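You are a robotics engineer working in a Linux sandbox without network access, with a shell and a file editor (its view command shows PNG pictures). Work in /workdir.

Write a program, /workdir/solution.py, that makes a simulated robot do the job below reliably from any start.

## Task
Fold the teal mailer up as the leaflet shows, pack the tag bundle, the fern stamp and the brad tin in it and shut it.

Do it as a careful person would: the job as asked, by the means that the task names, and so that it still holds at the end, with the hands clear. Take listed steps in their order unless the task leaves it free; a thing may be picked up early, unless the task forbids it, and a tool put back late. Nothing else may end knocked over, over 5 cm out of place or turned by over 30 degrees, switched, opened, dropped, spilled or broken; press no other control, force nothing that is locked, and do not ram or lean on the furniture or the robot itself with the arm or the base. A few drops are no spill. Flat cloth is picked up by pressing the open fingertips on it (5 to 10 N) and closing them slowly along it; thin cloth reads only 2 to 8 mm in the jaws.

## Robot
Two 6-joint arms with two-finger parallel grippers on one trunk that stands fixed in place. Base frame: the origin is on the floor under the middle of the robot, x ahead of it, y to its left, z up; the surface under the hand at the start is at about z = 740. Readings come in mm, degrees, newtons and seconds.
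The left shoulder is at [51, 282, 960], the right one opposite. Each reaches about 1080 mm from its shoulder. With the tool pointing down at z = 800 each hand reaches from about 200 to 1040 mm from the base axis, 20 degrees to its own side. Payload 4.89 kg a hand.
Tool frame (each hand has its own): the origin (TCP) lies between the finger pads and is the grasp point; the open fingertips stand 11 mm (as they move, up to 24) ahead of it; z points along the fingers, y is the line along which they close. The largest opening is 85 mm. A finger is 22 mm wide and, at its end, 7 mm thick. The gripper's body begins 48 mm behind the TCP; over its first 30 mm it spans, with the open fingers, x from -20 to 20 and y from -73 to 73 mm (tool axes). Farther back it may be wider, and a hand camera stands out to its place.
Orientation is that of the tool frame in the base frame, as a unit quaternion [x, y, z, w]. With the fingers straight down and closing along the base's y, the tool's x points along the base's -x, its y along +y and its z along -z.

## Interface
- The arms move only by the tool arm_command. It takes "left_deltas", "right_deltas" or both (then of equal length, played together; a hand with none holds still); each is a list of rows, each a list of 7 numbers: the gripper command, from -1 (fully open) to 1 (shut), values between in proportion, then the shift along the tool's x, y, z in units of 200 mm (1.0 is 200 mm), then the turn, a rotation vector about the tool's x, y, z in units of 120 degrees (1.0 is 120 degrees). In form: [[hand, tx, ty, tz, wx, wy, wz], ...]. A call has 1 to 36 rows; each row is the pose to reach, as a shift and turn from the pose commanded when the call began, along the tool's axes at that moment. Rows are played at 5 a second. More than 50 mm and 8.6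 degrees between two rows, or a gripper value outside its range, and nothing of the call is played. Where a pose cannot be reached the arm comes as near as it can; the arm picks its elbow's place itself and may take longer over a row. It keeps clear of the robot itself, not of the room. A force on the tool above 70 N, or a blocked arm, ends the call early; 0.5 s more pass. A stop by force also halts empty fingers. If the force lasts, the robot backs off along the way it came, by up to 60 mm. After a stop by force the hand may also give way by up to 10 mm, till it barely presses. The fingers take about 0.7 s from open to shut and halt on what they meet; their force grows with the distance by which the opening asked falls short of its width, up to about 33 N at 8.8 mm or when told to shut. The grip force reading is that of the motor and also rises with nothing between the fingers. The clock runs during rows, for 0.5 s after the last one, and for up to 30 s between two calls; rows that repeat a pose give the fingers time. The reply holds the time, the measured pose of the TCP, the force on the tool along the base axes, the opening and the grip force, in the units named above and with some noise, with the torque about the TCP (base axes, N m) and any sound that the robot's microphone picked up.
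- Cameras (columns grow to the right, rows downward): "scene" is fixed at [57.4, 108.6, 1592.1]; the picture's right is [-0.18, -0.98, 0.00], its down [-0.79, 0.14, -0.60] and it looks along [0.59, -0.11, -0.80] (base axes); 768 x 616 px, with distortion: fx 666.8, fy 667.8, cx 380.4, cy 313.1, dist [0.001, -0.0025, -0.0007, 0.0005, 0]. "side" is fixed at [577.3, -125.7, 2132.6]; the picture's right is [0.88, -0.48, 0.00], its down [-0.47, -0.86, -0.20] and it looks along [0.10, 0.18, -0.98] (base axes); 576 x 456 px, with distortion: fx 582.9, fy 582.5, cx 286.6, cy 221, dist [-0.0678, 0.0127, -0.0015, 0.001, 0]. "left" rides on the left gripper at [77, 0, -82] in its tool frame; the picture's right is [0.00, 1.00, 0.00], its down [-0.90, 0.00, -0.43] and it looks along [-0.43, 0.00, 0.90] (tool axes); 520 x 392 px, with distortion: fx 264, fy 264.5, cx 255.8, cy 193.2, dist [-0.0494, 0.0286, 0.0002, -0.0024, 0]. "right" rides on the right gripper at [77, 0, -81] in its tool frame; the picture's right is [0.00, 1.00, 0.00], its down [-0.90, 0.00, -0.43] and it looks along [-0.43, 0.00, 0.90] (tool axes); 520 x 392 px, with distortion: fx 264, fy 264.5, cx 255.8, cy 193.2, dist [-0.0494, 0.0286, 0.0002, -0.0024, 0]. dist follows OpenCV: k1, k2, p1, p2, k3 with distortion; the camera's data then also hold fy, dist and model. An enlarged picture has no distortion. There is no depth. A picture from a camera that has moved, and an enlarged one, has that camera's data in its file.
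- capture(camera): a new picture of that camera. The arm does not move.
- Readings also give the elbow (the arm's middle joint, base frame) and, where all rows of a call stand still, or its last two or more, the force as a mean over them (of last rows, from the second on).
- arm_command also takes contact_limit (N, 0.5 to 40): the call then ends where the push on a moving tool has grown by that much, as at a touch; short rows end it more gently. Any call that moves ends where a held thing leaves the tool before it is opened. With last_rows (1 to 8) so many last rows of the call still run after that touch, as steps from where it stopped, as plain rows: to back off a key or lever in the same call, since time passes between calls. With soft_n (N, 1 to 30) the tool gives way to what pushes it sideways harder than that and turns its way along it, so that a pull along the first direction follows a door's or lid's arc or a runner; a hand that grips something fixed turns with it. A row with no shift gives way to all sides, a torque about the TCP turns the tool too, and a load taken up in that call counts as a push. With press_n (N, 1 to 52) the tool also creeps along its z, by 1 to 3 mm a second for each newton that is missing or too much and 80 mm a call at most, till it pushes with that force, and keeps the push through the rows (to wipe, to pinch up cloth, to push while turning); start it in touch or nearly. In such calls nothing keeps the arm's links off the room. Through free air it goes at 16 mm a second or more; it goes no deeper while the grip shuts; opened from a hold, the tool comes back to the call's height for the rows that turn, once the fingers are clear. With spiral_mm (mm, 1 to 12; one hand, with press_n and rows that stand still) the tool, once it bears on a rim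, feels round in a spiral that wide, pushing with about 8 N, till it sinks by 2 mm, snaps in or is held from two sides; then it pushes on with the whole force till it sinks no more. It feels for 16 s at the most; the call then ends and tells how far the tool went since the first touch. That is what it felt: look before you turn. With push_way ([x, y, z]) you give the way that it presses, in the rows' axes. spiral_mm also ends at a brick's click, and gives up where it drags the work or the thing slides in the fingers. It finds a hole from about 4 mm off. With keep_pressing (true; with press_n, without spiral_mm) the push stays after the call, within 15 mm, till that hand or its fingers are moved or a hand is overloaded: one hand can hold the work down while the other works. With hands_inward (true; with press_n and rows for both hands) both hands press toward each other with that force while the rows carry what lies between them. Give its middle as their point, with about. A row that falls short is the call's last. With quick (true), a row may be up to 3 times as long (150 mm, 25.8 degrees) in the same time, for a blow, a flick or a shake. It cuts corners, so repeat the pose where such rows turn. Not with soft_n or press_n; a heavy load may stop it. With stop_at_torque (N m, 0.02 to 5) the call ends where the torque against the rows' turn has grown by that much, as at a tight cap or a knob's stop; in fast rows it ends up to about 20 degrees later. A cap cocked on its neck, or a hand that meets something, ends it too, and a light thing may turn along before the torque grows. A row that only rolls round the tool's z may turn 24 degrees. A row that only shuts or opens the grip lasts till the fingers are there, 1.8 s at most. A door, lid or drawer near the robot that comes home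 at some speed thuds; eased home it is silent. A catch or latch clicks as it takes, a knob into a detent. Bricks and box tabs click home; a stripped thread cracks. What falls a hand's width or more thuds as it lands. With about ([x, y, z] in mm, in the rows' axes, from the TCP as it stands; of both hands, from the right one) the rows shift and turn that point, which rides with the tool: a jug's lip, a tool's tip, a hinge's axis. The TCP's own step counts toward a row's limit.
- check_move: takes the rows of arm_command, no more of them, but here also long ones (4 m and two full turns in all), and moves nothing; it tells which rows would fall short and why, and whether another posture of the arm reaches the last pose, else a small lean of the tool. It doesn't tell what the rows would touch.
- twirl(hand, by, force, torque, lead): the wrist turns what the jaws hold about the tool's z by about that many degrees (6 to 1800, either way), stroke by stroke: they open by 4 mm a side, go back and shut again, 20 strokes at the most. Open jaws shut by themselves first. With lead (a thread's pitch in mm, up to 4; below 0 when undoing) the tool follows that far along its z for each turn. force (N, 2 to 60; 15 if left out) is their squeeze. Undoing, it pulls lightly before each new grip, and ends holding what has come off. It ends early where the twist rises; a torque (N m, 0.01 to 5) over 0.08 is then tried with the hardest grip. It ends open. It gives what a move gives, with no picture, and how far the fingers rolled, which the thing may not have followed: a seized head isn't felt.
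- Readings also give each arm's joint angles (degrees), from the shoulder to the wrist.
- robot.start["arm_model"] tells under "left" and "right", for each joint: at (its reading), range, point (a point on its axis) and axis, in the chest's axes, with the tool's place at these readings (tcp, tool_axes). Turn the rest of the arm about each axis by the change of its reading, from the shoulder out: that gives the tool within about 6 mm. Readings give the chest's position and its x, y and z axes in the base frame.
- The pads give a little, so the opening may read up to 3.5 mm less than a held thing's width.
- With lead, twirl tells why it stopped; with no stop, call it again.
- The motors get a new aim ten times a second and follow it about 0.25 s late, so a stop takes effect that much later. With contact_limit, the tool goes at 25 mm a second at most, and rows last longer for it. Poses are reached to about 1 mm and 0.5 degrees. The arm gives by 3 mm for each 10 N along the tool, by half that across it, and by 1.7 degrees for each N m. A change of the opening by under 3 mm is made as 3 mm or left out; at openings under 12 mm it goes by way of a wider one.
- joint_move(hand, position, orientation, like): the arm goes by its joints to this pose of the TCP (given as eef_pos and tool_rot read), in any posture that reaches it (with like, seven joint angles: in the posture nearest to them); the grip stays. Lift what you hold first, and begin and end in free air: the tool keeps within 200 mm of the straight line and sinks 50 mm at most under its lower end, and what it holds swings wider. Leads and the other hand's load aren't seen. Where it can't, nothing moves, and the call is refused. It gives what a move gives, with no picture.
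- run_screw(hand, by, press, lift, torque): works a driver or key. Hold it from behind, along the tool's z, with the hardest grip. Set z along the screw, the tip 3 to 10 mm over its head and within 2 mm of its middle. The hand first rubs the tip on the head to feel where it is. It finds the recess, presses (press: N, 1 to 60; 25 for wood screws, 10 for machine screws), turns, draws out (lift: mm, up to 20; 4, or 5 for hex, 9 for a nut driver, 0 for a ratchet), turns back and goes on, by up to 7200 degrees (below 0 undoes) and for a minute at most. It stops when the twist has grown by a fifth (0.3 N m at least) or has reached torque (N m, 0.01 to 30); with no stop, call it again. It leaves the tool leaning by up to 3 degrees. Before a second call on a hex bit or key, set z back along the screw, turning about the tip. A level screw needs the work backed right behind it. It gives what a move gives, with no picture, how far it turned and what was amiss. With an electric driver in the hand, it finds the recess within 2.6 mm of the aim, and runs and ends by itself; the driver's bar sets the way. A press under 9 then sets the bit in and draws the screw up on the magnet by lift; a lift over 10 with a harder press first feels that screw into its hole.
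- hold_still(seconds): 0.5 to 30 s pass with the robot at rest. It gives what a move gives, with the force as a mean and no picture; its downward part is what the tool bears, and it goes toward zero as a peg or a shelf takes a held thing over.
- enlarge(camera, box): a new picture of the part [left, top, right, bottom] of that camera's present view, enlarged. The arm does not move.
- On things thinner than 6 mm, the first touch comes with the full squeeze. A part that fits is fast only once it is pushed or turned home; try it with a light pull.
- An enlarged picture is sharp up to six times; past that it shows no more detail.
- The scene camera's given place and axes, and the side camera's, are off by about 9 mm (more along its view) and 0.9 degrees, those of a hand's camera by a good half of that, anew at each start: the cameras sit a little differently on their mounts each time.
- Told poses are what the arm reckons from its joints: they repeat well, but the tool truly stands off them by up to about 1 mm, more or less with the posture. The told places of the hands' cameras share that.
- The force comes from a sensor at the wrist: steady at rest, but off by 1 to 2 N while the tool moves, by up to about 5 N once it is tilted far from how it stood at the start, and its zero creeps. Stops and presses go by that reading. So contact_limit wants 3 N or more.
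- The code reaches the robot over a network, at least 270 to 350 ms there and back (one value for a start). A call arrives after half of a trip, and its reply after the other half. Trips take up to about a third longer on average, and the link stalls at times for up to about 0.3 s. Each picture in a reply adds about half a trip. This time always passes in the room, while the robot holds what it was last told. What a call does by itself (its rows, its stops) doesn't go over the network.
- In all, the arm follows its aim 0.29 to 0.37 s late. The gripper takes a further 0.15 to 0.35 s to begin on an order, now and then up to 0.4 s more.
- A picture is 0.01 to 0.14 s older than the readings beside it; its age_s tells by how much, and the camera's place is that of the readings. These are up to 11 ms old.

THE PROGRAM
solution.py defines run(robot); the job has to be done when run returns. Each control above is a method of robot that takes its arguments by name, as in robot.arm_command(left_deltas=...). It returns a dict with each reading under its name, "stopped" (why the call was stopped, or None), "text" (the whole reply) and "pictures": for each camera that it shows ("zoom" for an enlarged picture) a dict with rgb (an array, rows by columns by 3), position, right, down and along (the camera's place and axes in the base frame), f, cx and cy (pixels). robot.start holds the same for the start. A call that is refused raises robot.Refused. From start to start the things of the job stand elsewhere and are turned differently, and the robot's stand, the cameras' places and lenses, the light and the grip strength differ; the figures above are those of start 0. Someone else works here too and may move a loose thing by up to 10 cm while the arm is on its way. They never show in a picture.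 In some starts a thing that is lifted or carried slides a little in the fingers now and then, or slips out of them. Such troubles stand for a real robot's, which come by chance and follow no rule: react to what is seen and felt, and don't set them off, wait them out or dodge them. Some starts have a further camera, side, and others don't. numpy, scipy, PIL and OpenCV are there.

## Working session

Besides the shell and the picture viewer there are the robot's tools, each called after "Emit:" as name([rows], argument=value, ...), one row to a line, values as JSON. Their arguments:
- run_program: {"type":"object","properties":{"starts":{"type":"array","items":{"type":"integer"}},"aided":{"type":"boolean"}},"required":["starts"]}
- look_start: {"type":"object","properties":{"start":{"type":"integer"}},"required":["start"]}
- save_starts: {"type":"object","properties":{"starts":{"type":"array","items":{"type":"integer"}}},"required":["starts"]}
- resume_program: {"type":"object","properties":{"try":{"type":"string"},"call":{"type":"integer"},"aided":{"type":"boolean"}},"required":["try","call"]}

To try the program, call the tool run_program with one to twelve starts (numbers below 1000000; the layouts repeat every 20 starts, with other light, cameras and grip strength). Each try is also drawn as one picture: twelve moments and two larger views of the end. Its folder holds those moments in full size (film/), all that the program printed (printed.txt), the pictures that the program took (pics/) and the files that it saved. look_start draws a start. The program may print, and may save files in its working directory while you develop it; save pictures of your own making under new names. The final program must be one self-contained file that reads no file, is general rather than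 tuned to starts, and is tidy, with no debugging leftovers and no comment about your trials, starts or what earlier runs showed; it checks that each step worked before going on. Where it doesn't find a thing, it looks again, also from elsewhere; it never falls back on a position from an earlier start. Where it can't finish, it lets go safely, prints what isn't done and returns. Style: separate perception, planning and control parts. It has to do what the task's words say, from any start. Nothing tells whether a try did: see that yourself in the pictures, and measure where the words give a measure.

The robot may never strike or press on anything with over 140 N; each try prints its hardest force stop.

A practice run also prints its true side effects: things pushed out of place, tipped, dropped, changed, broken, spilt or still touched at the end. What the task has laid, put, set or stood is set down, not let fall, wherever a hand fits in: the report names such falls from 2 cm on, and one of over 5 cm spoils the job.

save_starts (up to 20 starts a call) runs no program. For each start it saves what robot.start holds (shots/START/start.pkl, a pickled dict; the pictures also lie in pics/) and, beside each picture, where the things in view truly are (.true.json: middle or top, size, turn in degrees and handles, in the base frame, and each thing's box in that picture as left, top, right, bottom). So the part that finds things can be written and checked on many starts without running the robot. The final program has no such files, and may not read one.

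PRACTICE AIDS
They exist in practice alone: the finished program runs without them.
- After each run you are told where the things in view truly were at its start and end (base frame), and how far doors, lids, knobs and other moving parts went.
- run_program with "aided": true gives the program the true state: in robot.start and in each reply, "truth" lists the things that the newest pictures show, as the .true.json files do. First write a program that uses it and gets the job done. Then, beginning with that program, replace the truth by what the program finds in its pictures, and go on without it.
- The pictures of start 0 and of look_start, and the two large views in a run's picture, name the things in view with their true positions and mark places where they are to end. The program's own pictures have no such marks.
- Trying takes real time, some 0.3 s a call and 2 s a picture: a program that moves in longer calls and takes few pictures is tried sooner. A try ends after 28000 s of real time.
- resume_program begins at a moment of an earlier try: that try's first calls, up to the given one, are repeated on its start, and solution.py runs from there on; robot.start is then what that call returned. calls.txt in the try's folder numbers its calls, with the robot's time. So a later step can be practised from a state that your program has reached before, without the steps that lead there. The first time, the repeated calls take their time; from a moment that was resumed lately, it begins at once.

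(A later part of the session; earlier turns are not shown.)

```bash
cd /workdir; wc dev/parts/*; cat dev/parts/p1_geometry.py
```

```text
   496   2584  19720 dev/parts/p1_geometry.py
   387   2497  21032 dev/parts/p2_perception.py
   769   4082  33322 dev/parts/p3_planning.py
   275   1388  12535 dev/parts/p4_control.py
   307   1245  13888 dev/parts/p5_job.py
  2234  11796 100497 total
"""Fold a roll-end mailer from its flat blank, pack three things in it and shut it.

Parts: geometry (the mailer, the robot, the room), perception, planning, control, and the job.
Lengths are in mm, angles in degrees, forces in N.

The mailer's frame has its origin under the middle of the base panel, u to the right, v toward the
lid and z up.  A `side` is -1 for the mailer's left and +1 for its right.
"""
import itertools
import re
from collections import Counter
from contextlib import suppress
from dataclasses import dataclass, field, replace
from functools import cached_property

import cv2
import numpy as np
from scipy import ndimage
from scipy.optimize import least_squares
from scipy.sparse.csgraph import dijkstra
from scipy.spatial.distance import cdist
from scipy.spatial.transform import Rotation

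# ======================================================================================
# Geometry
# ======================================================================================

TABLE_Z = 740.0
HANDS = ("left", "right")
SIDES = (-1, 1)
U, V, UP = np.eye(3)


class Trouble(Exception):
    """A step did not go as planned."""


def other(hand):
    return "left" if hand == "right" else "right"


def unit(vector):
    return np.asarray(vector, float) / np.linalg.norm(vector)


def sin(degrees):
    return np.sin(np.radians(degrees))


def cos(degrees):
    return np.cos(np.radians(degrees))


def wrap(degrees):
    return (degrees + 180.0) % 360.0 - 180.0


def heading(degrees):
    return np.array([cos(degrees), sin(degrees), 0.0])


def turn(axis, degrees):
    """Rotation matrix about a unit axis."""
    x, y, z = axis
    cross = np.array([[0.0, -z, y], [z, 0.0, -x], [-y, x, 0.0]])
    return np.eye(3) + sin(degrees) * cross + (1 - cos(degrees)) * cross @ cross


def leaning(toward, degrees):
    """The upright direction, tipped toward a level direction."""
    return UP * cos(degrees) + np.asarray(toward, float) * sin(degrees)


def outside_by(points, outline):
    """How far 2-D points lie outside a convex outline (below 0 inside)."""
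    outline = np.asarray(outline, float)
    along = np.roll(outline, -1, axis=0) - outline
    offset = points[..., None, :] - outline
    share = np.clip((offset * along).sum(-1) / (along * along).sum(-1), 0, 1)
    distance = np.linalg.norm(offset - share[..., None] * along, axis=-1).min(-1)
    hand = offset[..., 0] * along[:, 1] - offset[..., 1] * along[:, 0]
    return np.where((hand > 0).all(-1) | (hand < 0).all(-1), -distance, distance)


def rectangle(left, near, right, far):
    return [(left, near), (right, near), (right, far), (left, far)]


class Frame:
    """Axes (as columns) and an origin, both in the base frame."""

    def __init__(self, axes, origin):
        self.axes, self.origin = axes, origin

    def point(self, local):
        return self.origin + np.asarray(local, float) @ self.axes.T

    def vector(self, local):
        return np.asarray(local, float) @ self.axes.T

    def local(self, point):
        return (np.asarray(point, float) - self.origin) @ self.axes


@dataclass(frozen=True)
class Place(Frame):
    """A frame that lies on the table."""
    x: float
    y: float
    yaw: float

    @cached_property
    def axes(self):
        return turn(UP, self.yaw)

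    @cached_property
    def origin(self):
        return np.array([self.x, self.y, TABLE_Z])

    def at(self, place):
        return replace(self, x=place.x, y=place.y, yaw=place.yaw)

    def place(self, x, y, yaw):
        """The place that has these coordinates in this frame."""
        return Place(*self.point((x, y, 0))[:2], wrap(self.yaw + yaw))

    def distance(self, place):
        """How far apart two places are, a degree counting as two millimetres."""
        return np.hypot(self.x - place.x, self.y - place.y) + 2 * abs(wrap(self.yaw - place.yaw))


# ---- the mailer ----------------------------------------------------------------------

CARD = 3.0
HALF_DEPTH = 51.5
WALL = 67.0
LID = 99.8
EAR_HINGE = 85.0
EAR = 47.0
SIDE_HINGE = 88.2
WALL_TOP = 6.9
INNER_WALL = 65.3
WING_HINGE = 77.0
LID_HINGE = np.array([0.0, HALF_DEPTH, WALL + CARD / 2])


@dataclass(frozen=True)
class Panel:
    """A stiff part of the blank: the panel it hangs on, its hinge and its outline, all as laid flat."""
    parent: object
    hinge: tuple
    outward: tuple
    outline: list


def blank_panels():
    def mirrored(outline, su, sv=1):
        return [(su * u, sv * v) for u, v in outline]

    tuck = [(71.5, 218.3), (71.5, 256), (65, 271.5), (49.5, 278)]
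    ear = [(85, 55.2), (131.5, 55.2), (131.5, 101), (108, 115.5), (85, 116)]
    wing = [(77, 122), (85, 122), (112, 138), (134, 164), (134, 191), (77, 211)]
    inner = [(162.1, -48.9), (227.4, -46), (227.4, 46), (162.1, 48.9)]
    panels = {
        "base": Panel(None, (0, 0), (0, 1), rectangle(-88.2, -51.5, 88.2, 51.5)),
        "front": Panel("base", (0, -51.5), (0, -1), rectangle(-85, -118.4, 85, -51.5)),
        "back": Panel("base", (0, 51.5), (0, 1), rectangle(-85, 51.5, 85, 118.5)),
        "lid": Panel("back", (0, 118.5), (0, 1), rectangle(-77, 118.5, 77, 218.3)),
        "tuck": Panel("lid", (0, 218.3), (0, 1), tuck + mirrored(tuck[::-1], -1)),
    }
    for s in SIDES:
        out = (s, 0)
        panels["front ear", s] = Panel("front", (s * 85, 0), out, mirrored(ear, s, -1))
        panels["back ear", s] = Panel("back", (s * 85, 0), out, mirrored(ear, s))
        panels["wing", s] = Panel("lid", (s * 77, 0), out, mirrored(wing, s))
        panels["outer", s] = Panel("base", (s * 88.2, 0), out, mirrored(rectangle(88.2, -52.9, 155.2, 52.9), s))
        panels["top", s] = Panel(("outer", s), (s * 155.2, 0), out, mirrored(rectangle(155.2, -50, 162.1, 50), s))
        panels["inner", s] = Panel(("top", s), (s * 162.1, 0), out, mirrored(inner, s))
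    return panels


PANELS = blank_panels()
OUTLINES = {name: np.column_stack([p.outline, np.zeros(len(p.outline))]) for name, p in PANELS.items()}


@dataclass(frozen=True)
class Mailer(Place):
    """Where the mailer lies and how far its hinges are folded (0 where not named)."""
    angles: dict = field(default_factory=dict)

    def angle(self, name):
        return self.angles.get(name, 0.0)

    def folded(self, angles):
        return replace(self, angles={**self.angles, **angles})

    @cached_property
    def panels(self):
        """For each panel the frame in which its mid-plane has the coordinates of the flat blank."""
        frames = {None: Frame(self.axes, self.origin + UP * CARD / 2)}
        for name, panel in PANELS.items():
            frames[name] = parent = frames[panel.parent]
            if self.angle(name):
                fold = turn((panel.outward[1], -panel.outward[0], 0.0), self.angle(name))
                hinge = np.array([*panel.hinge, 0.0])
                frames[name] = Frame(parent.axes @ fold, parent.point(hinge - fold @ hinge))
        del frames[None]
        return frames

    def loose_hinges(self):
        """The hinges that are bent and not held by a finished side wall."""
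        held = [(part, side) for side in SIDES if self.angle(("outer", side)) > 80
                for part in ("outer", "top", "inner", "front ear", "back ear")]
        return [name for name, angle in self.angles.items() if abs(angle) > 3 and name not in held]

    def corners(self):
        return np.vstack([frame.point(OUTLINES[name]) for name, frame in self.panels.items()])

    def clearance(self, balls):
        """How far each ball is from the panels that stand up from the table."""
        gap = np.full(balls.shape[:-1], np.inf)
        for name, frame in self.panels.items():
            if frame.point(OUTLINES[name])[:, 2].max() > TABLE_Z + 10:
                local = frame.local(balls[..., :3])
                nearest = np.clip(local, OUTLINES[name].min(0), OUTLINES[name].max(0))
                gap = np.minimum(gap, np.linalg.norm(local - nearest, axis=-1) - CARD / 2 - balls[..., 3])
        return gap


# ---- the things to pack, and the room ------------------------------------------------

@dataclass(frozen=True, eq=False)
class Face:
    """One way for a thing to lie: its size then, and the coloured patches of its top, the middle one first.

    `mark` is where along the thing its most striking patch lies.
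    """
    size: tuple
    patches: list
    round: bool = False
    mark: float = 0.0


@dataclass(frozen=True)
class Lying(Place):
    """Where a thing lies, and with which face up."""
    face: Face

    def corners(self, grown=0.0):
        return self.point((np.array(self.face.size) + grown) * list(itertools.product((-0.5, 0.5), (-0.5, 0.5), (0, 1))))


@dataclass(frozen=True)
class Berth:
    """A place in the tray, and how far the hand has to lean to the front there to clear the lid."""
    spot: tuple
    lean: float
    lengthwise: bool = False


LONG_BERTH, FRONT_BERTH, BACK_BERTH = Berth((14, 2), 12, lengthwise=True), Berth((-15, -23), 3), Berth((-15, 22), 20)


@dataclass(frozen=True)
class Item:
    """A thing to pack: the ways it may lie and the berths it may take, the usual ones first."""
    faces: list
    berths: list


def disc(radius):
    return [radius * heading(angle)[:2] for angle in range(0, 360, 20)]


def banded(half_width, taper=0):
    """The tag bundle's patches."""
    tip = [(-34, half_width), (-45, half_width - taper), (-45, taper - half_width), (-34, -half_width)]
    return [("pink", rectangle(-7, -half_width, 27, half_width)), ("buff", tip + [(-7, -half_width), (-7, half_width)]),
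            ("buff", rectangle(27, -half_width, 45, half_width))]


def edge_up(length, height):
    """The stamp with the edges of its block and its rubber up."""
    return Face((length, 17, height), [("buff", rectangle(-length / 2, -8.5, length / 2, 4.5)),
                                       ("red", rectangle(-length / 2, 4.5, length / 2, 8.5))])


ITEMS = {
    "tag bundle": Item([Face((90, 44, 16), banded(22, 10), mark=10), Face((90, 16, 44), banded(8), mark=10)],
                       [LONG_BERTH]),
    "fern stamp": Item([*(Face((46, 32, 17), [(colour, rectangle(-23, -16, 23, 16))]) for colour in ("buff", "red")),
                        edge_up(46, 32), edge_up(32, 46)], [FRONT_BERTH, BACK_BERTH]),
    "brad tin": Item([Face((44, 44, 16), [("purple", disc(19.5))], round=True),
                      Face((44, 44, 16), [("plain", disc(18))], round=True)], [BACK_BERTH, FRONT_BERTH]),
}

TABLE_OUTLINE = rectangle(-435, -265, 435, 265)
LEAFLET_SIZE, LEAFLET_SLOPE = (420, 305), 60


def solid(frame, faces):
    """A convex body, from the outward normal and the offset of each of its faces in a frame."""
    normals = frame.vector([normal for normal, _ in faces])
    return normals, np.array([offset for _, offset in faces]) + normals @ frame.origin


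def block(frame, half_x, half_y, top):
    return solid(frame, [(U, half_x), (-U, half_x), (V, half_y), (-V, half_y), (UP, top)])


@dataclass(frozen=True)
class Scene:
    """What is known of the room. The table's y points to the wall behind it, the leaflet's y to its back.

    `items` holds the places of the things that lie on the table, `packed` the (u, v) of those in the tray.
    """
    table: Place = None
    leaflet: Place = None
    mailer: Mailer = None
    items: dict = field(default_factory=dict)
    packed: dict = field(default_factory=dict)

    @cached_property
    def solids(self):
        solids = [block(Place(0, 0, 0), 160, 520, 65)]
        solids += [block(item, *np.multiply(item.face.size, (0.5, 0.5, 1))) for item in self.items.values()]
        if self.table:
            right, back = TABLE_OUTLINE[2]
            wall, door = solid(self.table, [(-V, -back)]), solid(self.table, [(-V, 60 - back), (U, -right - 300)])
            bench = solid(self.table, [(-U, -right - 80), (UP, 260)])
            leaflet = solid(self.leaflet, [(U, LEAFLET_SIZE[0] / 2), (-U, LEAFLET_SIZE[0] / 2), (-V, 0),
                                           (leaning(-V, LEAFLET_SLOPE), 0), (UP, LEAFLET_SIZE[1] * sin(LEAFLET_SLOPE))])
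            solids += [wall, door, bench, leaflet]
        return solids

    def clearance(self, balls):
        """How far each ball is from the furniture and the loose items."""
        gaps = [(balls[..., :3] @ normals.T - offsets).max(-1) for normals, offsets in self.solids]
        return np.min(gaps, axis=0) - balls[..., 3]

    def on_table(self, points):
        """How far points lie within the table's edges."""
        return -outside_by(self.table.local(points)[..., :2], TABLE_OUTLINE)

    def without(self, item):
        return replace(self, items={name: place for name, place in self.items.items() if name != item},
                       packed={name: spot for name, spot in self.packed.items() if name != item})

    def with_item(self, item, place):
        return replace(self.without(item), items={**self.items, item: place})

    def with_packed(self, item, spot):
        return replace(self.without(item), packed={**self.packed, item: spot})

    def taken(self, berth):
        return any(np.hypot(*np.subtract(spot, berth.spot)) < 22 for spot in self.packed.values())


# ---- the robot -----------------------------------------------------------------------

OPEN = 85.0
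SHOULDER = np.array([60.0, -420.0, 960.0])
UPPER_ARM, FOREARM, WRIST_OFFSET, WRIST_DROP, TOOL_LENGTH = 425.0, 392.0, 134.0, 100.0, 242.0
JOINT_LOW = np.array([-170.0, -95, 2, -66, 12, -175])
JOINT_HIGH = np.array([170.0, 112, 158, 273, 168, 175])
MIRROR = np.array([1.0, -1.0, 1.0])
HAND_CAMERA = np.array([77.0, 0.0, -82.0])


def finger_reach(opening):
    """How far the fingertips stand ahead of the TCP."""
    return 24.0 - (57.2 - np.sqrt(57.2 ** 2 - ((opening - 10.0) / 2) ** 2)) * 13 / 14


@dataclass(frozen=True, eq=False)
class Pose:
    """A tool pose in the base frame, with the opening of the fingers."""
    position: np.ndarray
    axes: np.ndarray
    opening: float

    def moved(self, shift):
        return replace(self, position=self.position + shift)

    def drawn_back(self, distance):
        return self.moved(-distance * self.axes[:, 2])

    def opened(self, opening):
        return replace(self, opening=opening)

    def tips(self):
        return self.position + self.axes[:, 2] * finger_reach(self.opening)

    def toward(self, goal, share):
        spin = Rotation.from_matrix(self.axes.T @ goal.axes).as_rotvec()
        return Pose(self.position + (goal.position - self.position) * share,
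                    self.axes @ Rotation.from_rotvec(spin * share).as_matrix(), goal.opening)

    def angle_to(self, goal):
        return np.degrees(np.arccos(np.clip((np.trace(self.axes.T @ goal.axes) - 1) / 2, -1, 1)))


def tool_at(frame, tips, back, across, opening, flip=1, finger=0):
    """The pose whose fingertips lie at `tips`, given like the directions in `frame`.

    The hand stands off along `back` and closes along `across`; flip = -1 turns it half round.
    With finger = +1 or -1 the pad on that side of `across` is put there, not the middle of the two.
    """
    z = -unit(back)
    y = unit(across - z * (z @ across))
    position = np.asarray(tips, float) - finger * opening / 2 * y - finger_reach(opening) * z
    y = y * flip
    x = np.array([y[1] * z[2] - y[2] * z[1], y[2] * z[0] - y[0] * z[2], y[0] * z[1] - y[1] * z[0]])
    return Pose(frame.point(position), frame.axes @ np.column_stack([x, y, z]), opening)


def dot(a, b):
    return (a * b).sum(-1)


def arm_plane(swing):
    """The level directions along and across the plane that the arm bends in."""
    zero = np.zeros_like(swing)
    return np.stack([cos(swing), sin(swing), zero], -1), np.stack([-sin(swing), cos(swing), zero], -1)


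def inverse_kinematics(hand, poses):
    """Joint angles with the elbow up, one row a pose; NaN where it is out of reach."""
    mirror = MIRROR if hand == "left" else np.ones(3)
    position = np.array([p.position for p in poses]) * mirror
    x, z = (np.array([p.axes[:, k] for p in poses]) * mirror for k in (0, 2))
    wrist = position - TOOL_LENGTH * z - SHOULDER
    with np.errstate(invalid="ignore"):
        swing = np.degrees(np.arctan2(wrist[:, 1], wrist[:, 0])
                           - np.arcsin(WRIST_OFFSET / np.hypot(wrist[:, 0], wrist[:, 1])))
        along, across = arm_plane(swing)
        pitch = np.arctan2(-dot(z, along), -z[:, 2])
        drop = along * np.cos(pitch)[:, None] - UP * np.sin(pitch)[:, None]
        out, up = dot(wrist - WRIST_DROP * drop, along), (wrist - WRIST_DROP * drop)[:, 2]
        elbow = np.arccos((out ** 2 + up ** 2 - UPPER_ARM ** 2 - FOREARM ** 2) / (2 * UPPER_ARM * FOREARM))
        lift = np.arctan2(out, up) - np.arctan2(FOREARM * np.sin(elbow), UPPER_ARM + FOREARM * np.cos(elbow))
        tilt = np.arccos(np.clip(dot(z, across), -1, 1))
    roll = np.arctan2(dot(np.cross(-drop, x), z), dot(-drop, x))
    return np.column_stack([swing, np.degrees(np.column_stack([lift, elbow, lift + elbow - pitch, tilt, roll]))])


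def forward_kinematics(hand, joints):
    """Tool positions and axes, and balls (x, y, z, radius) that cover the arm, one set a row of joints."""
    along, across = arm_plane(joints[:, 0])
    lift, bend, wrist_bend, tilt, roll = (joints[:, k, None] for k in range(1, 6))
    elbow = SHOULDER + UPPER_ARM * (sin(lift) * along + cos(lift) * UP)
    wrist1 = elbow + FOREARM * (sin(lift + bend) * along + cos(lift + bend) * UP)
    pitch = lift + bend - wrist_bend
    drop = along * cos(pitch) - UP * sin(pitch)
    z = across * cos(tilt) - (UP * cos(pitch) + along * sin(pitch)) * sin(tilt)
    x = -drop * cos(roll) - np.cross(z, drop) * sin(roll)
    wrist2 = wrist1 + WRIST_OFFSET * across
    wrist3 = wrist2 + WRIST_DROP * drop
    links = [(SHOULDER + 138 * across, elbow + 138 * across, 58, 6), (elbow + 150 * across, elbow, 58, 3),
             (elbow + 7 * across, wrist1 + 7 * across, 42, 8), (wrist1 - 15 * across, wrist2, 42, 4),
             (wrist2 - 20 * drop, wrist3, 42, 4), (wrist3 - 20 * z, wrist3 + 100 * z, 42, 4)]
    mirror = MIRROR if hand == "left" else np.ones(3)
    centres = np.concatenate([np.linspace(a, b, n, axis=1) for a, b, _, n in links], 1) * mirror
    radii = np.broadcast_to(np.concatenate([np.full(n, r) for _, _, r, n in links]), centres.shape[:2])
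    x, z = x * mirror, z * mirror
    return (wrist3 * mirror + TOOL_LENGTH * z, np.stack([x, np.cross(z, x), z], -1),
            np.concatenate([centres, radii[..., None]], -1))


FINGER_BALLS = 14


def hand_balls(opening, load):
    """Balls in the tool frame that cover the hand and a held thing that is `load` long.

    The last FINGER_BALLS cover that thing, the fingers and their links.
    """
    tip, half, spread = finger_reach(opening), opening / 2, opening / OPEN
    balls = [(0, 0, -120, 40), (78, 0, -97, 25), (52, 0, -114, 13), (-38, 0, -104, 20)]
    for s in SIDES:
        balls += [(0, s * (half + 4), tip - 9, 10), (0, s * (half + 6), tip - 26, 12),
                  (0, s * (half + 17), tip - 48, 15), (0, s * (38 + 20 * spread), -45 - 10 * spread, 16),
                  (0, s * (48 + 9 * spread), -65 - 12 * spread, 17), (0, s * 20, -75, 24),
                  (s * (load / 2 - 18), 0, 12, 22) if load else balls[0]]
    return np.array(balls, float)


def body_balls(hand, joints, openings, load=0):
    """Balls that cover arm and hand, one set a row of joints."""
    position, axes, arm = forward_kinematics(hand, joints)
    shapes = {opening: hand_balls(opening, load) for opening in set(openings)}
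    balls = np.array([shapes[opening] for opening in openings])
    balls[..., :3] = balls[..., :3] @ axes.transpose(0, 2, 1) + position[:, None]
    return np.concatenate([arm, balls], 1)
```

```bash
cd /workdir; cat dev/parts/p3*.py
```

```text
# ======================================================================================
# Planning
# ======================================================================================

AMPLE, GOOD, SCANT, BARE = 30.0, 18.0, 8.0, 3.0  # grades of the room that a plan leaves

# ---- grips: the ways to put a hand to the work ---------------------------------------

@dataclass(frozen=True, eq=False)
class Grip:
    """key_poses() samples a grip's path, from where the hand waits before it begins."""
    mailer: Mailer
    flip: int
    clear_of_card = slice(0, 1)  # which of the arm's balls have to keep off upright card
    top_rating = AMPLE

    def footing(self):
        """The points that need the table under them."""
        return [self.mailer.origin]


@dataclass(frozen=True, eq=False)
class Lookout(Grip):
    """The hand points at the mailer from above."""
    azimuth: float
    roll: float
    distance: float = 300.0
    clear_of_card = slice(None)

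    def key_poses(self):
        corners = self.mailer.local(self.mailer.corners())
        middle = (corners.min(0) + corners.max(0)) * (0.5, 0.35, 0.35)
        back = leaning(heading(self.azimuth), 27)
        return [tool_at(self.mailer, middle + self.distance * back, back, heading(self.azimuth + self.roll), OPEN,
                        self.flip)]


@dataclass(frozen=True, eq=False)
class Press(Grip):
    """Two spread fingertips hold flat card down on the table."""
    spot: tuple
    azimuth: float
    lean: float
    force = 28
    clear_of_card = slice(None)

    def pose(self, lift):
        return tool_at(self.mailer, (*self.spot, CARD + 11 * sin(self.lean) + lift),
                       leaning(heading(self.azimuth), self.lean), heading(self.azimuth + 90), 60, self.flip)

    def key_poses(self):
        return [self.pose(90), self.pose(45), self.pose(0)]


@dataclass(frozen=True, eq=False)
class RimPress(Grip):
    """Two fingertips hold the tray down by the top of a side wall."""
    side: int
    force = 25

    def pose(self, lift):
        return tool_at(self.mailer, (self.side * 92, -22, 69 + lift), leaning(self.side * U, 25), V, 36, self.flip)

    def key_poses(self):
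        return [self.pose(50).moved(self.mailer.vector(self.side * 50 * U)), self.pose(0)]


@dataclass(frozen=True, eq=False)
class Pinch(Grip):
    """The fingers take upright card from above."""
    tips: tuple
    across: np.ndarray

    def pose(self, opening, lift=0):
        return tool_at(self.mailer, self.tips + lift * UP, UP, self.across, 0, self.flip).opened(opening)

    def key_poses(self):
        return [self.pose(32, 90), self.pose(32)]


@dataclass(frozen=True, eq=False)
class Slide(Pinch):
    """A pinch that takes the mailer through some places."""
    places: list

    def along(self, opening):
        return [replace(self, mailer=self.mailer.at(place)).pose(opening) for place in self.places]

    def key_poses(self):
        return [self.pose(32, 90), *self.along(32)[::2]]


@dataclass(frozen=True, eq=False)
class FlapGrip(Grip):
    """A fingertip at the free edge of a flap that lies flat; the hand stands over the card."""
    hinge: np.ndarray
    outward: np.ndarray
    length: float
    most: float

    def pose(self, out, height, lean=3.5, opening=OPEN):
        return tool_at(self.mailer, self.hinge + out * self.outward + height * UP, leaning(self.outward, lean),
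                       self.outward, opening, self.flip, finger=1)

    def scoop(self, out, height):
        return self.pose(out, max(height, 4.5), 25, 30)

    def push(self, angle):
        """The fingertip behind the flap, which stands at `angle`."""
        along, behind = np.array([cos(angle), sin(angle)]), 1.5 * np.array([sin(angle), 1 - cos(angle)])
        inset = along if angle >= 65 else np.array([sin(25), cos(25)])
        return self.scoop(*(self.length * along + behind - 12 * inset))

    def key_poses(self):
        return [self.pose(self.length + 6, 100), self.pose(self.length + 6, 0), self.scoop(self.length + 12, 6),
                *(self.push(angle) for angle in np.linspace(45, self.most, 4))]

    def footing(self):
        reach = self.hinge + (self.length + 13) * self.outward
        return self.mailer.point([reach + s * 11 * np.cross(UP, self.outward) for s in SIDES])


@dataclass(frozen=True, eq=False)
class SideGrip(FlapGrip):
    """The path that lifts a side flap and rolls it over the ears into the tray.

    Of the two creases at the wall's top, the one that gives first takes most of the fold, and the tab reaches its
    slot only if that is the outer one. So the finger stands the flap up straight and then wipes low across it.
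    """
    # the inner finger's distance from the tray's middle and its height, the opening, and the hand's outward lean
    READY = (235, 110, 50, 30)
    STANDING = ((218, 66, 50, 30), (187, 83, 50, 30), (168, 99, 50, 30), (147, 108, 50, 30), (117, 96, 50, 30))
    WIPING = ((96, 81, 50, 30), (86, 80, 50, 27), (76, 79, 50, 20), (66, 77, 50, 10), (54, 70, 50, 0),
              (45, 54, 50, 0), (47, 44, 46, 0))
    # The finger rises as it pushes the inner wall home, or the wall's foot would jam on the base.
    FLATTENING = ((55, 30, 38), (60, 14, 33), (76, 27, 33), (76, 27, 17), (84, 27, 0))

    @classmethod
    def on(cls, mailer, side):
        return cls(mailer, -side, np.array([side * 158.6, -5, 0]), side * U, 68.8, 80)

    @property
    def side(self):
        return int(self.outward[0])

    def push(self, angle):
        """The fingertip behind the inner wall while the outer wall stands at `angle`."""
        def way(degrees):
            return np.array([cos(degrees), sin(degrees)])
        slope = 1.5 * angle
        edge = (np.array([SIDE_HINGE - abs(self.hinge[0]), 1.5]) + WALL * way(angle) + WALL_TOP * way(1.25 * angle)
                + INNER_WALL * way(slope) + 1.5 * way(slope - 90))
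        return self.scoop(*(edge - 14 * way(max(slope, 65))))

    def over(self, out, height, opening, lean=0, v=-10):
        """The hand with the pad of its inner finger `out` from the tray's middle."""
        return tool_at(self.mailer, (self.side * out, v, height), leaning(self.outward, lean), -U, opening,
                       finger=self.side)

    def key_poses(self):
        return super().key_poses() + [self.over(*row) for row in (self.STANDING[0], *self.WIPING[::3], self.FLATTENING[1])]


@dataclass(frozen=True, eq=False)
class BackEarGrip(Grip):
    """The fingers hold a creased back ear and lever the back wall up with it, stroke by stroke."""
    side: int
    # the hand's lean from the wall's normal, the fingertips along and out from the wall, the wall's angle at the
    # stroke's end, and the angle that it springs back to
    STROKES = ((25, 28, 12, 53, 21), (46, 16, 18, 75, 32), (60, 7, 27, 87, None))

    def pose(self, stroke, angle, opening):
        lean, along, out = self.STROKES[stroke][:3]
        wall = self.mailer.folded({"back": angle}).panels["back"]
        return tool_at(wall, (self.side * EAR_HINGE, HALF_DEPTH + along, out), leaning(V, lean), -U, 0).opened(opening)

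    def key_poses(self):
        return [self.pose(0, 0, 35).drawn_back(80), self.pose(0, 0, 35), self.pose(0, 53, 0), self.pose(1, 21, 35),
                self.pose(2, 32, 35), self.pose(2, 87, 0), self.pose(2, 87, 25).drawn_back(90)]


class EarHold(BackEarGrip):
    """The end of the last stroke, where the hand stays till a side wall locks the back wall."""

    def key_poses(self):
        return super().key_poses()[-2:-1]


@dataclass(frozen=True, eq=False)
class Fork(Grip):
    """The fingers straddle a flap that is clear of the table, and turn with it."""
    name: object
    tips: tuple
    back: np.ndarray
    most: float
    rest: float
    sidestep: float = 0.0

    def pose(self, angle, opening, clear=0.0):
        """With `clear` from 0 to 1 the fingers draw off the flap."""
        shift = clear * (65 * self.back + self.sidestep * np.append(PANELS[self.name].outward, 0))
        flap = self.mailer.folded({self.name: angle}).panels[self.name]
        return tool_at(flap, self.tips + shift, self.back, UP, 6, self.flip).opened(opening)

    def key_poses(self):
        now = self.mailer.angle(self.name)
        return [self.pose(now, 38, 1), *(self.pose(angle, 6) for angle in np.linspace(now, self.most, 4)),
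                self.pose(self.rest, 30, 1)]


@dataclass(frozen=True, eq=False)
class WingSqueeze(Grip):
    """From the side, the fingers close round a half folded wing and the lid and fold it flat."""
    side: int
    PATH = ((165, 30, 8), (120, 30, 6), (85, 32, 5), (62, 34, 4), (56, 22, 3), (52, 12, 2), (50, 0, 0))

    def pose(self, out, before, behind):
        """The fingers' pads stand `before` and `behind` the lid."""
        return tool_at(self.mailer.panels["lid"], (self.side * out, 170.5, (before - behind) / 2),
                       V + self.side * U, UP, before + behind, self.flip)

    def key_poses(self):
        return [self.pose(*self.PATH[k]) for k in (0, 3, -1)]


@dataclass(frozen=True, eq=False)
class LidGrip(Grip):
    """One finger bends the tuck flap in and the other brings the lid down, till the flap is in the tray."""
    along: float
    # the lid's angle and the tuck flap's
    TUCKING = ((4, 35), (20, 48), (28, 62), (35, 75), (38, 90), (42, 105), (47, 115), (54, 116), (61, 115), (67, 112))
    # the lid's angle, the finger's distance from the lid's end, the hand's lean and its opening
    SHUTTING = ((68, 45, 15, 58), (69, 45, 10, 72), (70, 45, 5, 85), (74, 40, 0, 85), (80, 35, 0, 85),
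                (85, 30, 0, 85), (89, 25, 0, 85), (92, 25, 0, 85), (94, 25, 0, 85))

    def on_lid(self, lid, from_end):
        return LID_HINGE + self.along * U + (LID - from_end) * leaning(-V, lid) + 1.5 * leaning(-V, lid - 90)

    def tucking(self, lid, tuck, lift=0):
        facing = lid + tuck - 90
        end = LID_HINGE + self.along * U + LID * leaning(-V, lid)
        front = end + (37 - max(0, lid - 45) / 4) * leaning(-V, lid + tuck) + 1.5 * leaning(-V, facing)
        span = self.on_lid(lid, 45) - front
        lean, opening = np.degrees(np.arctan2(span[2], span[1])), np.linalg.norm(span)
        if lean < 0:
            from_end = (end[2] - front[2]) / cos(lid)
            lean, opening = 0, (self.on_lid(lid, from_end) - front)[1] if from_end > 5 else 70
        front = front + (lift + 7 * max(0, sin(lean - facing))) * leaning(-V, facing)
        return tool_at(self.mailer, front, leaning(-V, lean), leaning(-V, lean + 90), opening, self.flip, finger=1)

    def shutting(self, lid, from_end, lean, opening):
        return tool_at(self.mailer, self.on_lid(lid, from_end), leaning(-V, lean), leaning(-V, lean + 90), opening,
                       self.flip, finger=-1)

    def key_poses(self):
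        return [self.tucking(*self.TUCKING[0], 10).moved(50 * UP), *(self.tucking(*row) for row in self.TUCKING[::3]),
                self.shutting(*self.SHUTTING[-1])]


@dataclass(frozen=True, eq=False)
class ItemGrip(Grip):
    """The hand takes an item leaning as it has to in the tray, where it fits only when closing along u.

    As a last resort it slants toward the robot besides, to reach farther, or it stacks the item on another.
    """
    name: str
    size: tuple
    berth: Berth
    pick: Place
    slant: float
    stacked: bool
    clear_of_card = slice(-FINGER_BALLS)

    top_rating = property(lambda self: SCANT if self.slant or self.stacked else AMPLE)
    width = property(lambda self: self.size[self.berth.lengthwise])
    length = property(lambda self: self.size[not self.berth.lengthwise])
    wide = property(lambda self: self.width + 18)
    loose = property(lambda self: self.width + 5)
    tight = property(lambda self: self.width - 12)

    def over(self, place, height, opening, slant=0):
        back = unit(leaning(-V, self.berth.lean) - sin(slant) * unit(place.origin * (1, 1, 0)) @ place.axes)
        lowest_corner = np.abs(back[:2]) @ (self.width / 2, 11)
        return tool_at(place, (0, 0, 3 + lowest_corner + height), back, -U, self.width).opened(opening)

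    def taking(self, height, opening):
        return self.over(self.pick, height, opening, self.slant)

    def putting(self, height, opening):
        return self.over(self.mailer.place(*self.berth.spot, 0), CARD + height, opening)

    def shoving(self, along, height):
        """The shut fingers in the tray, level with the item."""
        return tool_at(self.mailer, (along, self.berth.spot[1], 9 + height), leaning(-V, self.berth.lean), -U, 0)

    def key_poses(self):
        return [self.taking(90, self.wide), self.taking(0, self.wide),
                self.putting(90, self.width), self.putting(0, self.width)]


# ---- the steps of the job ------------------------------------------------------------

FLIPS = (1, -1)


def presses(mailer, side, us, vs, azimuths):
    """Ways to hold the blank down, given for work on its right side."""
    return [Press(mailer, flip, (side * u, v), 90 + side * (azimuth - 90), lean)
            for v, u, azimuth, lean, flip in itertools.product(vs, us, azimuths, (20, 35), FLIPS)]


def rim_presses(mailer, side):
    return [RimPress(mailer, -side, side)]


def standbys(mailer):
    """Places for a hand that has nothing to hold."""
    return [Lookout(mailer, flip, azimuth, 90, distance) for distance in (380, 520)
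            for azimuth in (180, 0, 150, 30, 210, -30) for flip in FLIPS]


FLAT, RAISED, SPRUNG, LOCKED = (0, 0, 0), (33, 4, 6), (50, 40, 68), (90, 90, 90)


def side_wall(side, shape=LOCKED):
    return {(part, side): angle for part, angle in zip(("outer", "top", "inner"), shape)}


@dataclass(frozen=True)
class Step:
    """`result` holds the angles that a step leaves; it is done when they are no more than `leeway` short.

    works(scene) lists grips for the working hand, holds(mailer) grips for the other one.
    """
    side: int
    leeway = 15

    def __str__(self):
        return self.words.format("left" if self.side < 0 else "right")

    def done(self, scene):
        return all(scene.mailer.angle(name) > angle - self.leeway for name, angle in self.result.items())

    def ready(self, scene):
        return True

    def outcomes(self):
        """The angles that the step may leave, the intended ones first."""
        return [self.result] + [{name: short} for name, angle in self.result.items() for short in range(0, angle, 6)]

    def after(self, scene):
        return replace(scene, mailer=scene.mailer.folded(self.outcomes()[0]))

    def shapes(self, mailer):
        """The shapes of the mailer that the holding hand has to keep clear of."""
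        return [mailer, mailer.folded(self.result)]


class FrontWall(Step):
    words, result = "fold the front wall up", {"front": 89}

    def outcomes(self):
        """Folding the wall far over bends its ears back."""
        return [{**self.result, **{("front ear", side): -20 for side in SIDES}}] + super().outcomes()[1:]

    def works(self, scene):
< truncated lines 367-462 >
...er):
        return rim_presses(mailer, -self.side)


class Wing(LidStep):
    words = "bend the {} wing in"
    result = property(lambda self: {("wing", self.side): 52})

    def ready(self, scene):
        """A half bent wing would be in the way of the holding hand."""
        return not Wing(-self.side).done(scene) or WingCrease(-self.side).done(scene)

    def works(self, scene):
        return [Fork(scene.mailer, self.side, ("wing", self.side), (self.side * 117, 168.5, 0), V, 105, 54, 40)]


class WingCrease(LidStep):
    words, leeway = "crease the {} wing", 8
    result = property(lambda self: {("wing", self.side): 93})

    def ready(self, scene):
        return Wing(self.side).done(scene)

    def works(self, scene):
        return [WingSqueeze(scene.mailer, flip, self.side) for flip in FLIPS]


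class Tuck(LidStep):
    words, result = "bend the tuck flap", {"tuck": 40}

    def works(self, scene):
        return [Fork(scene.mailer, flip, "tuck", (self.side * 20, 246.3, 0), heading(90 - self.side * slant), 90, 43)
                for slant in (0, 30) for flip in FLIPS]


class Shut(LidStep):
    words, result, leeway = "shut the lid", {"lid": 91, "tuck": 88}, 5

    def outcomes(self):
        return [self.result] + [{"lid": lid, "tuck": tuck} for lid in range(0, 90, 5) for tuck in (35, 60, 88)]

    def works(self, scene):
        return [LidGrip(scene.mailer, flip, self.side * 15) for flip in FLIPS]


def on_both_sides(*kinds):
    return [kind(side) for kind in kinds for side in (1, -1)]


STAGES = [on_both_sides(FrontWall), on_both_sides(FrontEar, BackEar), on_both_sides(BackWall), on_both_sides(SideWall),
          *([Pack(1, name)] for name in ITEMS),
          on_both_sides(Wing, WingCrease), on_both_sides(Tuck), on_both_sides(Shut)]


def due_stages(scene):
    """The steps that are not done, by stages; within a stage any of them may come first."""
    stages = [[step for step in stage if step.ready(scene) and not step.done(scene)] for stage in STAGES]
    return [stage for stage in stages if stage]


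# ---- choosing hands, grips, places and routes ----------------------------------------

@dataclass(frozen=True)
class Plan:
    """The working hand, the grips of both hands, and the least room (mm) that they leave."""
    slack: float = -99.0
    hand: str = None
    work: Grip = None
    hold: Grip = None
    step: Step = None


def joint_slack(joints):
    """Roughly how many mm an arm may still move before it meets a limit or a singular posture."""
    stretch = (UPPER_ARM + FOREARM) * (1 - cos(joints[:, 2] / 2))
    return np.minimum(stretch, 3 * np.minimum(joints - JOINT_LOW, JOINT_HIGH - joints).min(1))


def room_slack(scene, balls):
    """For each set of an arm's balls, how far it is from the room; the fingers may touch the table."""
    body = balls[:, :-FINGER_BALLS]
    beside = np.maximum(-scene.on_table(body[..., :3]), 0) if scene.table else 0
    over_table = np.hypot(beside, np.maximum(body[..., 2] - TABLE_Z, 0)) - body[..., 3]
    return np.minimum(scene.clearance(balls).min(1), over_table.min(1))


def gaps_from(balls, others):
    """For each set of an arm's balls, how far it is from where the robot would stop it for the other arm."""
    flat, others = balls.reshape(-1, 4), others.reshape(-1, 4)
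    radii, other_radii = (np.interp(some[:, 3], (0, 24, 42, 58), (0, 24, 48, 96)) for some in (flat, others))
    gaps = cdist(flat[:, :3], others[:, :3]) - radii[:, None] - other_radii
    return gaps.reshape(len(balls), -1).min(1)


def rate(scene, hand, grips, shapes, floor):
    """The grips with more slack than `floor`: the slack, the grip, and the balls that cover the arm on its path."""
    footings = [min(grip.top_rating, scene.on_table(grip.footing()).min()) for grip in grips]
    if max(footings) <= floor:
        return []
    paths = [grip.key_poses() for grip in grips]
    poses = [pose for path in paths for pose in path]
    joints = inverse_kinematics(hand, poses)
    reached = ~np.isnan(joints).any(1)
    joints = np.nan_to_num(joints)
    balls = body_balls(hand, joints, [pose.opening for pose in poses])
    slacks = np.min([np.where(reached, joint_slack(joints), -np.inf), room_slack(scene, balls),
                     *(20 + 3 * shape.clearance(balls[:, grips[0].clear_of_card]).min(1) for shape in shapes)], axis=0)
    spans = np.split(np.arange(len(poses)), np.cumsum([len(path) for path in paths])[:-1])
    return [(slack, grip, balls[rows]) for grip, footing, rows in zip(grips, footings, spans)
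            if (slack := min(footing, slacks[rows].min())) > floor
            and np.abs(np.diff(joints[rows, 5])).max(initial=0) < 180]


def plan_pair(scene, works, holds, shapes, hands=HANDS, floor=-99.0, enough=AMPLE):
    """The pair of grips with the most slack, if that is above `floor`; of near equals, the earliest."""
    best = Plan()
    for hand in hands:
        rated_works = rate(scene, hand, works, shapes, floor)
        rated_holds = rate(scene, other(hand), holds, shapes, floor) if rated_works else []
        for (hold_slack, hold, hold_balls), (work_slack, work, work_balls) in itertools.product(rated_holds, rated_works):
            if min(work_slack, hold_slack) > floor:
                slack = min(work_slack, hold_slack, gaps_from(work_balls, hold_balls).min())
                if slack > floor:
                    best, floor = Plan(slack, hand, work, hold), slack + 1
                if best.slack >= enough:
                    return best
    return best


def plan_step(scene, steps, floor=-99.0, enough=AMPLE):
    """The best plan for one of some steps."""
    best = Plan()
    for step in steps:
        mailer = scene.mailer
        plan = plan_pair(scene.without(step.name) if isinstance(step, Pack) else scene, step.works(scene),
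                         step.holds(mailer), step.shapes(mailer), HANDS[::-step.side], max(floor, best.slack), enough)
        if isinstance(step, BackWall) and plan.work:
            rolling = plan_pair(scene, [SideGrip.on(mailer, step.side)], [EarHold(mailer, 1, -step.side)], [],
                                [other(plan.hand)], floor)
            plan = replace(plan, slack=min(plan.slack, rolling.slack))
        if plan.slack > best.slack:
            best = replace(plan, step=step)
        if best.slack >= enough:
            break
    return best


def worth_of_place(scene):
    """How many steps can be done well, one after another, where the mailer lies; the last counts in part."""
    count = 0
    while stages := due_stages(scene):
        plan = plan_step(scene, stages[0], GOOD if count else 0.0, GOOD)
        if plan.slack < GOOD:
            return count + max(plan.slack, 0.0) / GOOD
        scene, count = plan.step.after(scene), count + 1
    return count


def card_slack(scene, places):
    """For each place, how far the card would be from the furniture and the loose items."""
    mailer = scene.mailer
    points = mailer.local(np.vstack([frame.point(np.vstack([AREA_SAMPLES[name], EDGE_SAMPLES[name][0][::3]]))
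                                     for name, frame in mailer.panels.items()]))
    return np.array([scene.clearance(np.pad(place.point(points), ((0, 0), (0, 1)))).min() for place in places])


def handles(mailer):
    """Where upright card can be pinched: the fingertips' place and the line that they close along."""
    ears = [((s * EAR_HINGE, 80, 18), U) for s in SIDES if mailer.angle(("back ear", s)) > 70 and mailer.angle("back") < 15]
    return ears + [((s * 35, -HALF_DEPTH, 38), V) for s in SIDES if mailer.angle("front") > 70]


def plan_slide(scene, goal):
    """A pinch by which one hand can slide the mailer to a place."""
    mailer = scene.mailer
    places = [Place(mailer.x + share * (goal.x - mailer.x), mailer.y + share * (goal.y - mailer.y),
                    mailer.yaw + share * wrap(goal.yaw - mailer.yaw)) for share in np.linspace(0, 1, 9)]
    gaps = card_slack(scene, places)
    if gaps.min() < min(gaps[0] - 2, 8):
        return Plan()
    slides = [Slide(mailer, flip, tips, across, places) for tips, across in handles(mailer) for flip in FLIPS]
    return plan_pair(scene, slides, standbys(mailer.at(places[4])), [mailer], floor=GOOD / 2)


def plan_better_place(scene, rng, tries=250):
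    """A plan to slide the mailer to where more of the coming steps can be done well."""
    mailer, best, most = scene.mailer, Plan(), worth_of_place(scene) + 0.2
    places = [scene.table.place(*numbers) for numbers in rng.uniform((-300, -175, -50), (250, 150, 70), (12 * tries, 3))]
    places = [place for place, gap in zip(places, card_slack(scene, places)) if gap > 12]
    for place in places[:tries]:
        worth = worth_of_place(replace(scene, mailer=mailer.at(place))) * (1 - mailer.distance(place) / 2000)
        if worth > most and (plan := plan_slide(scene, place)).work:
            best, most = plan, worth
    return best


def plan_next(scene, rng):
    """The next step where the mailer lies; failing that, a slide to a better place or a handle for that."""
    plan = plan_step(scene, due_stages(scene)[0])
    if plan.slack >= GOOD:
        return plan
    if not handles(scene.mailer):
        return max(plan, plan_step(scene, on_both_sides(BackEar)), key=lambda option: option.slack)
    slide = plan_better_place(scene, rng)
    return slide if slide.work else plan


def plan_lookouts(scene, roll=0, flips=FLIPS, distance=300):
    """Poses from which the two hands look at the mailer from its two sides."""
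    left, right = ([Lookout(scene.mailer, flip * side, 90 - side * azimuth, roll, distance + farther)
                    for farther in (0, 120) for azimuth in (100, 130, 70, 160, 40, 190) for flip in flips]
                   for side in SIDES)
    plan = plan_pair(scene, left, right, [scene.mailer], ["left"], floor=BARE)
    if not plan.work:
        return rest_poses()
    return {"left": plan.work.key_poses()[0], "right": plan.hold.key_poses()[0]}


def rest_poses(ahead=380, aside=380):
    return {hand: tool_at(Place(ahead, side * aside, 0), 350 * UP, UP, V, OPEN) for hand, side in zip(HANDS, (1, -1))}


def free_room(scene, hand, joints, opening, load, others):
    """For each row of joints, how far the arm is from the room, the card and the other arm's balls."""
    balls = body_balls(hand, joints, [opening] * len(joints), load)
    card = scene.mailer.clearance(balls).min(1) if scene.mailer else np.inf
    return np.minimum(np.minimum(room_slack(scene, balls), card), gaps_from(balls, others)), balls


def plan_carry(scene, hand, grip, others, rng):
    """A low, level way over the table into the tray, on which a thing that slips does not fall far; or None."""
    mailer = scene.mailer
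    pick, middle = grip.pick.origin, mailer.point((0, -15, 0))
    turns = wrap(mailer.yaw - grip.pick.yaw) + np.array([0, 360, -360])
    vias = scene.table.point(rng.uniform((-405, -235, 0), (405, 235, 0), (200, 3)))
    vias = sorted(vias, key=lambda via: np.linalg.norm(via - pick) + np.linalg.norm(middle - via))
    for via, angle in itertools.product(vias, turns[np.abs(turns) < 270]):
        points = np.vstack([np.linspace(a, b, 2 + int(np.linalg.norm(b - a) / 30))[1:]
                            for a, b in ((pick, via), (via, middle))])
        from_tray = outside_by(mailer.local(points)[:, :2], PANELS["base"].outline)
        heights = np.interp(from_tray - grip.length / 2, (35, 75), (90, 40))
        shares = np.minimum(np.arange(1, len(points) + 1) / max(1, len(points) - 4), 1)
        path = [grip.taking(np.interp(from_tray[0] - grip.length / 2, (35, 75), (90, 40)), grip.tight)]
        path += [grip.over(Place(*point[:2], grip.pick.yaw + share * angle), height, grip.tight, (1 - share) * grip.slant)
                 for point, share, height in zip(points, shares, heights)]
        joints = inverse_kinematics(hand, path)
        if np.isnan(joints).any() or np.abs(np.diff(joints[:, 5])).max() > 90 or joint_slack(joints).min() < BARE:
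            continue
        room = free_room(scene, hand, joints, grip.width, grip.length, others)[0]
        if room.min() > min(room[0] - 2, room[-1] - 2, 6):
            return path + [grip.putting(90, grip.tight)]
    return None


def plan_lift(hand, pose, others):
    """Poses that take a hand off the card, as far as its reach and the other arm's balls allow."""
    way = unit(UP - pose.axes[:, 2]) if pose.opening < 30 else UP
    path = [pose.moved(way * rise) for rise in (6, 30, 60, 90)]
    joints = np.nan_to_num(inverse_kinematics(hand, [pose, *path]))
    gaps = gaps_from(body_balls(hand, joints, [pose.opening] * len(joints)), others)
    free = (joint_slack(joints) > 0) & (gaps >= min(gaps[0], 0))
    return list(itertools.compress(path, np.logical_and.accumulate(free[1:])))


def plan_route(scene, hand, start, goal, others, load, rng):
    """Poses that lead an arm from one pose to another, clear of the scene and of the other arm's balls; or None."""
    def slack(joints):
        room, balls = free_room(scene, hand, joints, max(start.opening, goal.opening), load, others)
        return np.minimum(room, (balls[..., 2] - balls[..., 3]).min(1) - TABLE_Z - 20)

    def between(a, b):
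        return np.linspace(a, b, 2 + int(np.abs(b - a).max() / 2))

    ends = inverse_kinematics(hand, [start, goal])
    if np.isnan(ends).any():
        return None
    if gaps_from(body_balls(hand, ends[1:], [goal.opening]), others)[0] < 0:
        return None
    margins = np.minimum(slack(ends) - 2, 20)

    def free(joints):
        from_ends = np.abs(joints[:, None] - ends).max(-1)
        return slack(joints) > np.minimum((margins + from_ends / 2).min(1), 20)

    nodes = np.linspace(*ends, 300) + rng.normal(0, 1, (300, 6)) * rng.uniform(3, 30, (300, 1)) * (1, 1, 1, 1, 0.5, 2)
    nodes = nodes[joint_slack(nodes) > 0]
    raised = inverse_kinematics(hand, [clear for pose in (start, goal) for distance in (50, 120, 200)
                                       for clear in (pose.moved(distance * UP), pose.drawn_back(distance))])
    nodes = np.vstack([raised[~np.isnan(raised).any(1)], nodes])
    nodes = np.vstack([ends, nodes[free(nodes)]])
    lengths = cdist(nodes * (2, 2, 1, 1, 1, 0.3), nodes * (2, 2, 1, 1, 1, 0.3)) + 5
    for _ in range(400):
        before = dijkstra(lengths, indices=0, return_predecessors=True)[1]
        if before[1] < 0:
            break
        chain = [1]
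        while chain[0]:
            chain.insert(0, before[chain[0]])
        legs = [between(nodes[a], nodes[b]) for a, b in zip(chain, chain[1:])]
        blocked = [k for k, leg in enumerate(legs) if not free(leg).all()]
        if not blocked:
            positions, axes, _ = forward_kinematics(hand, np.vstack([leg[:-1:2] for leg in legs]))
            return [Pose(position, frame, goal.opening) for position, frame in zip(positions, axes)] + [goal]
        for k in blocked:
            lengths[chain[k], chain[k + 1]] = lengths[chain[k + 1], chain[k]] = 0
    return None
```

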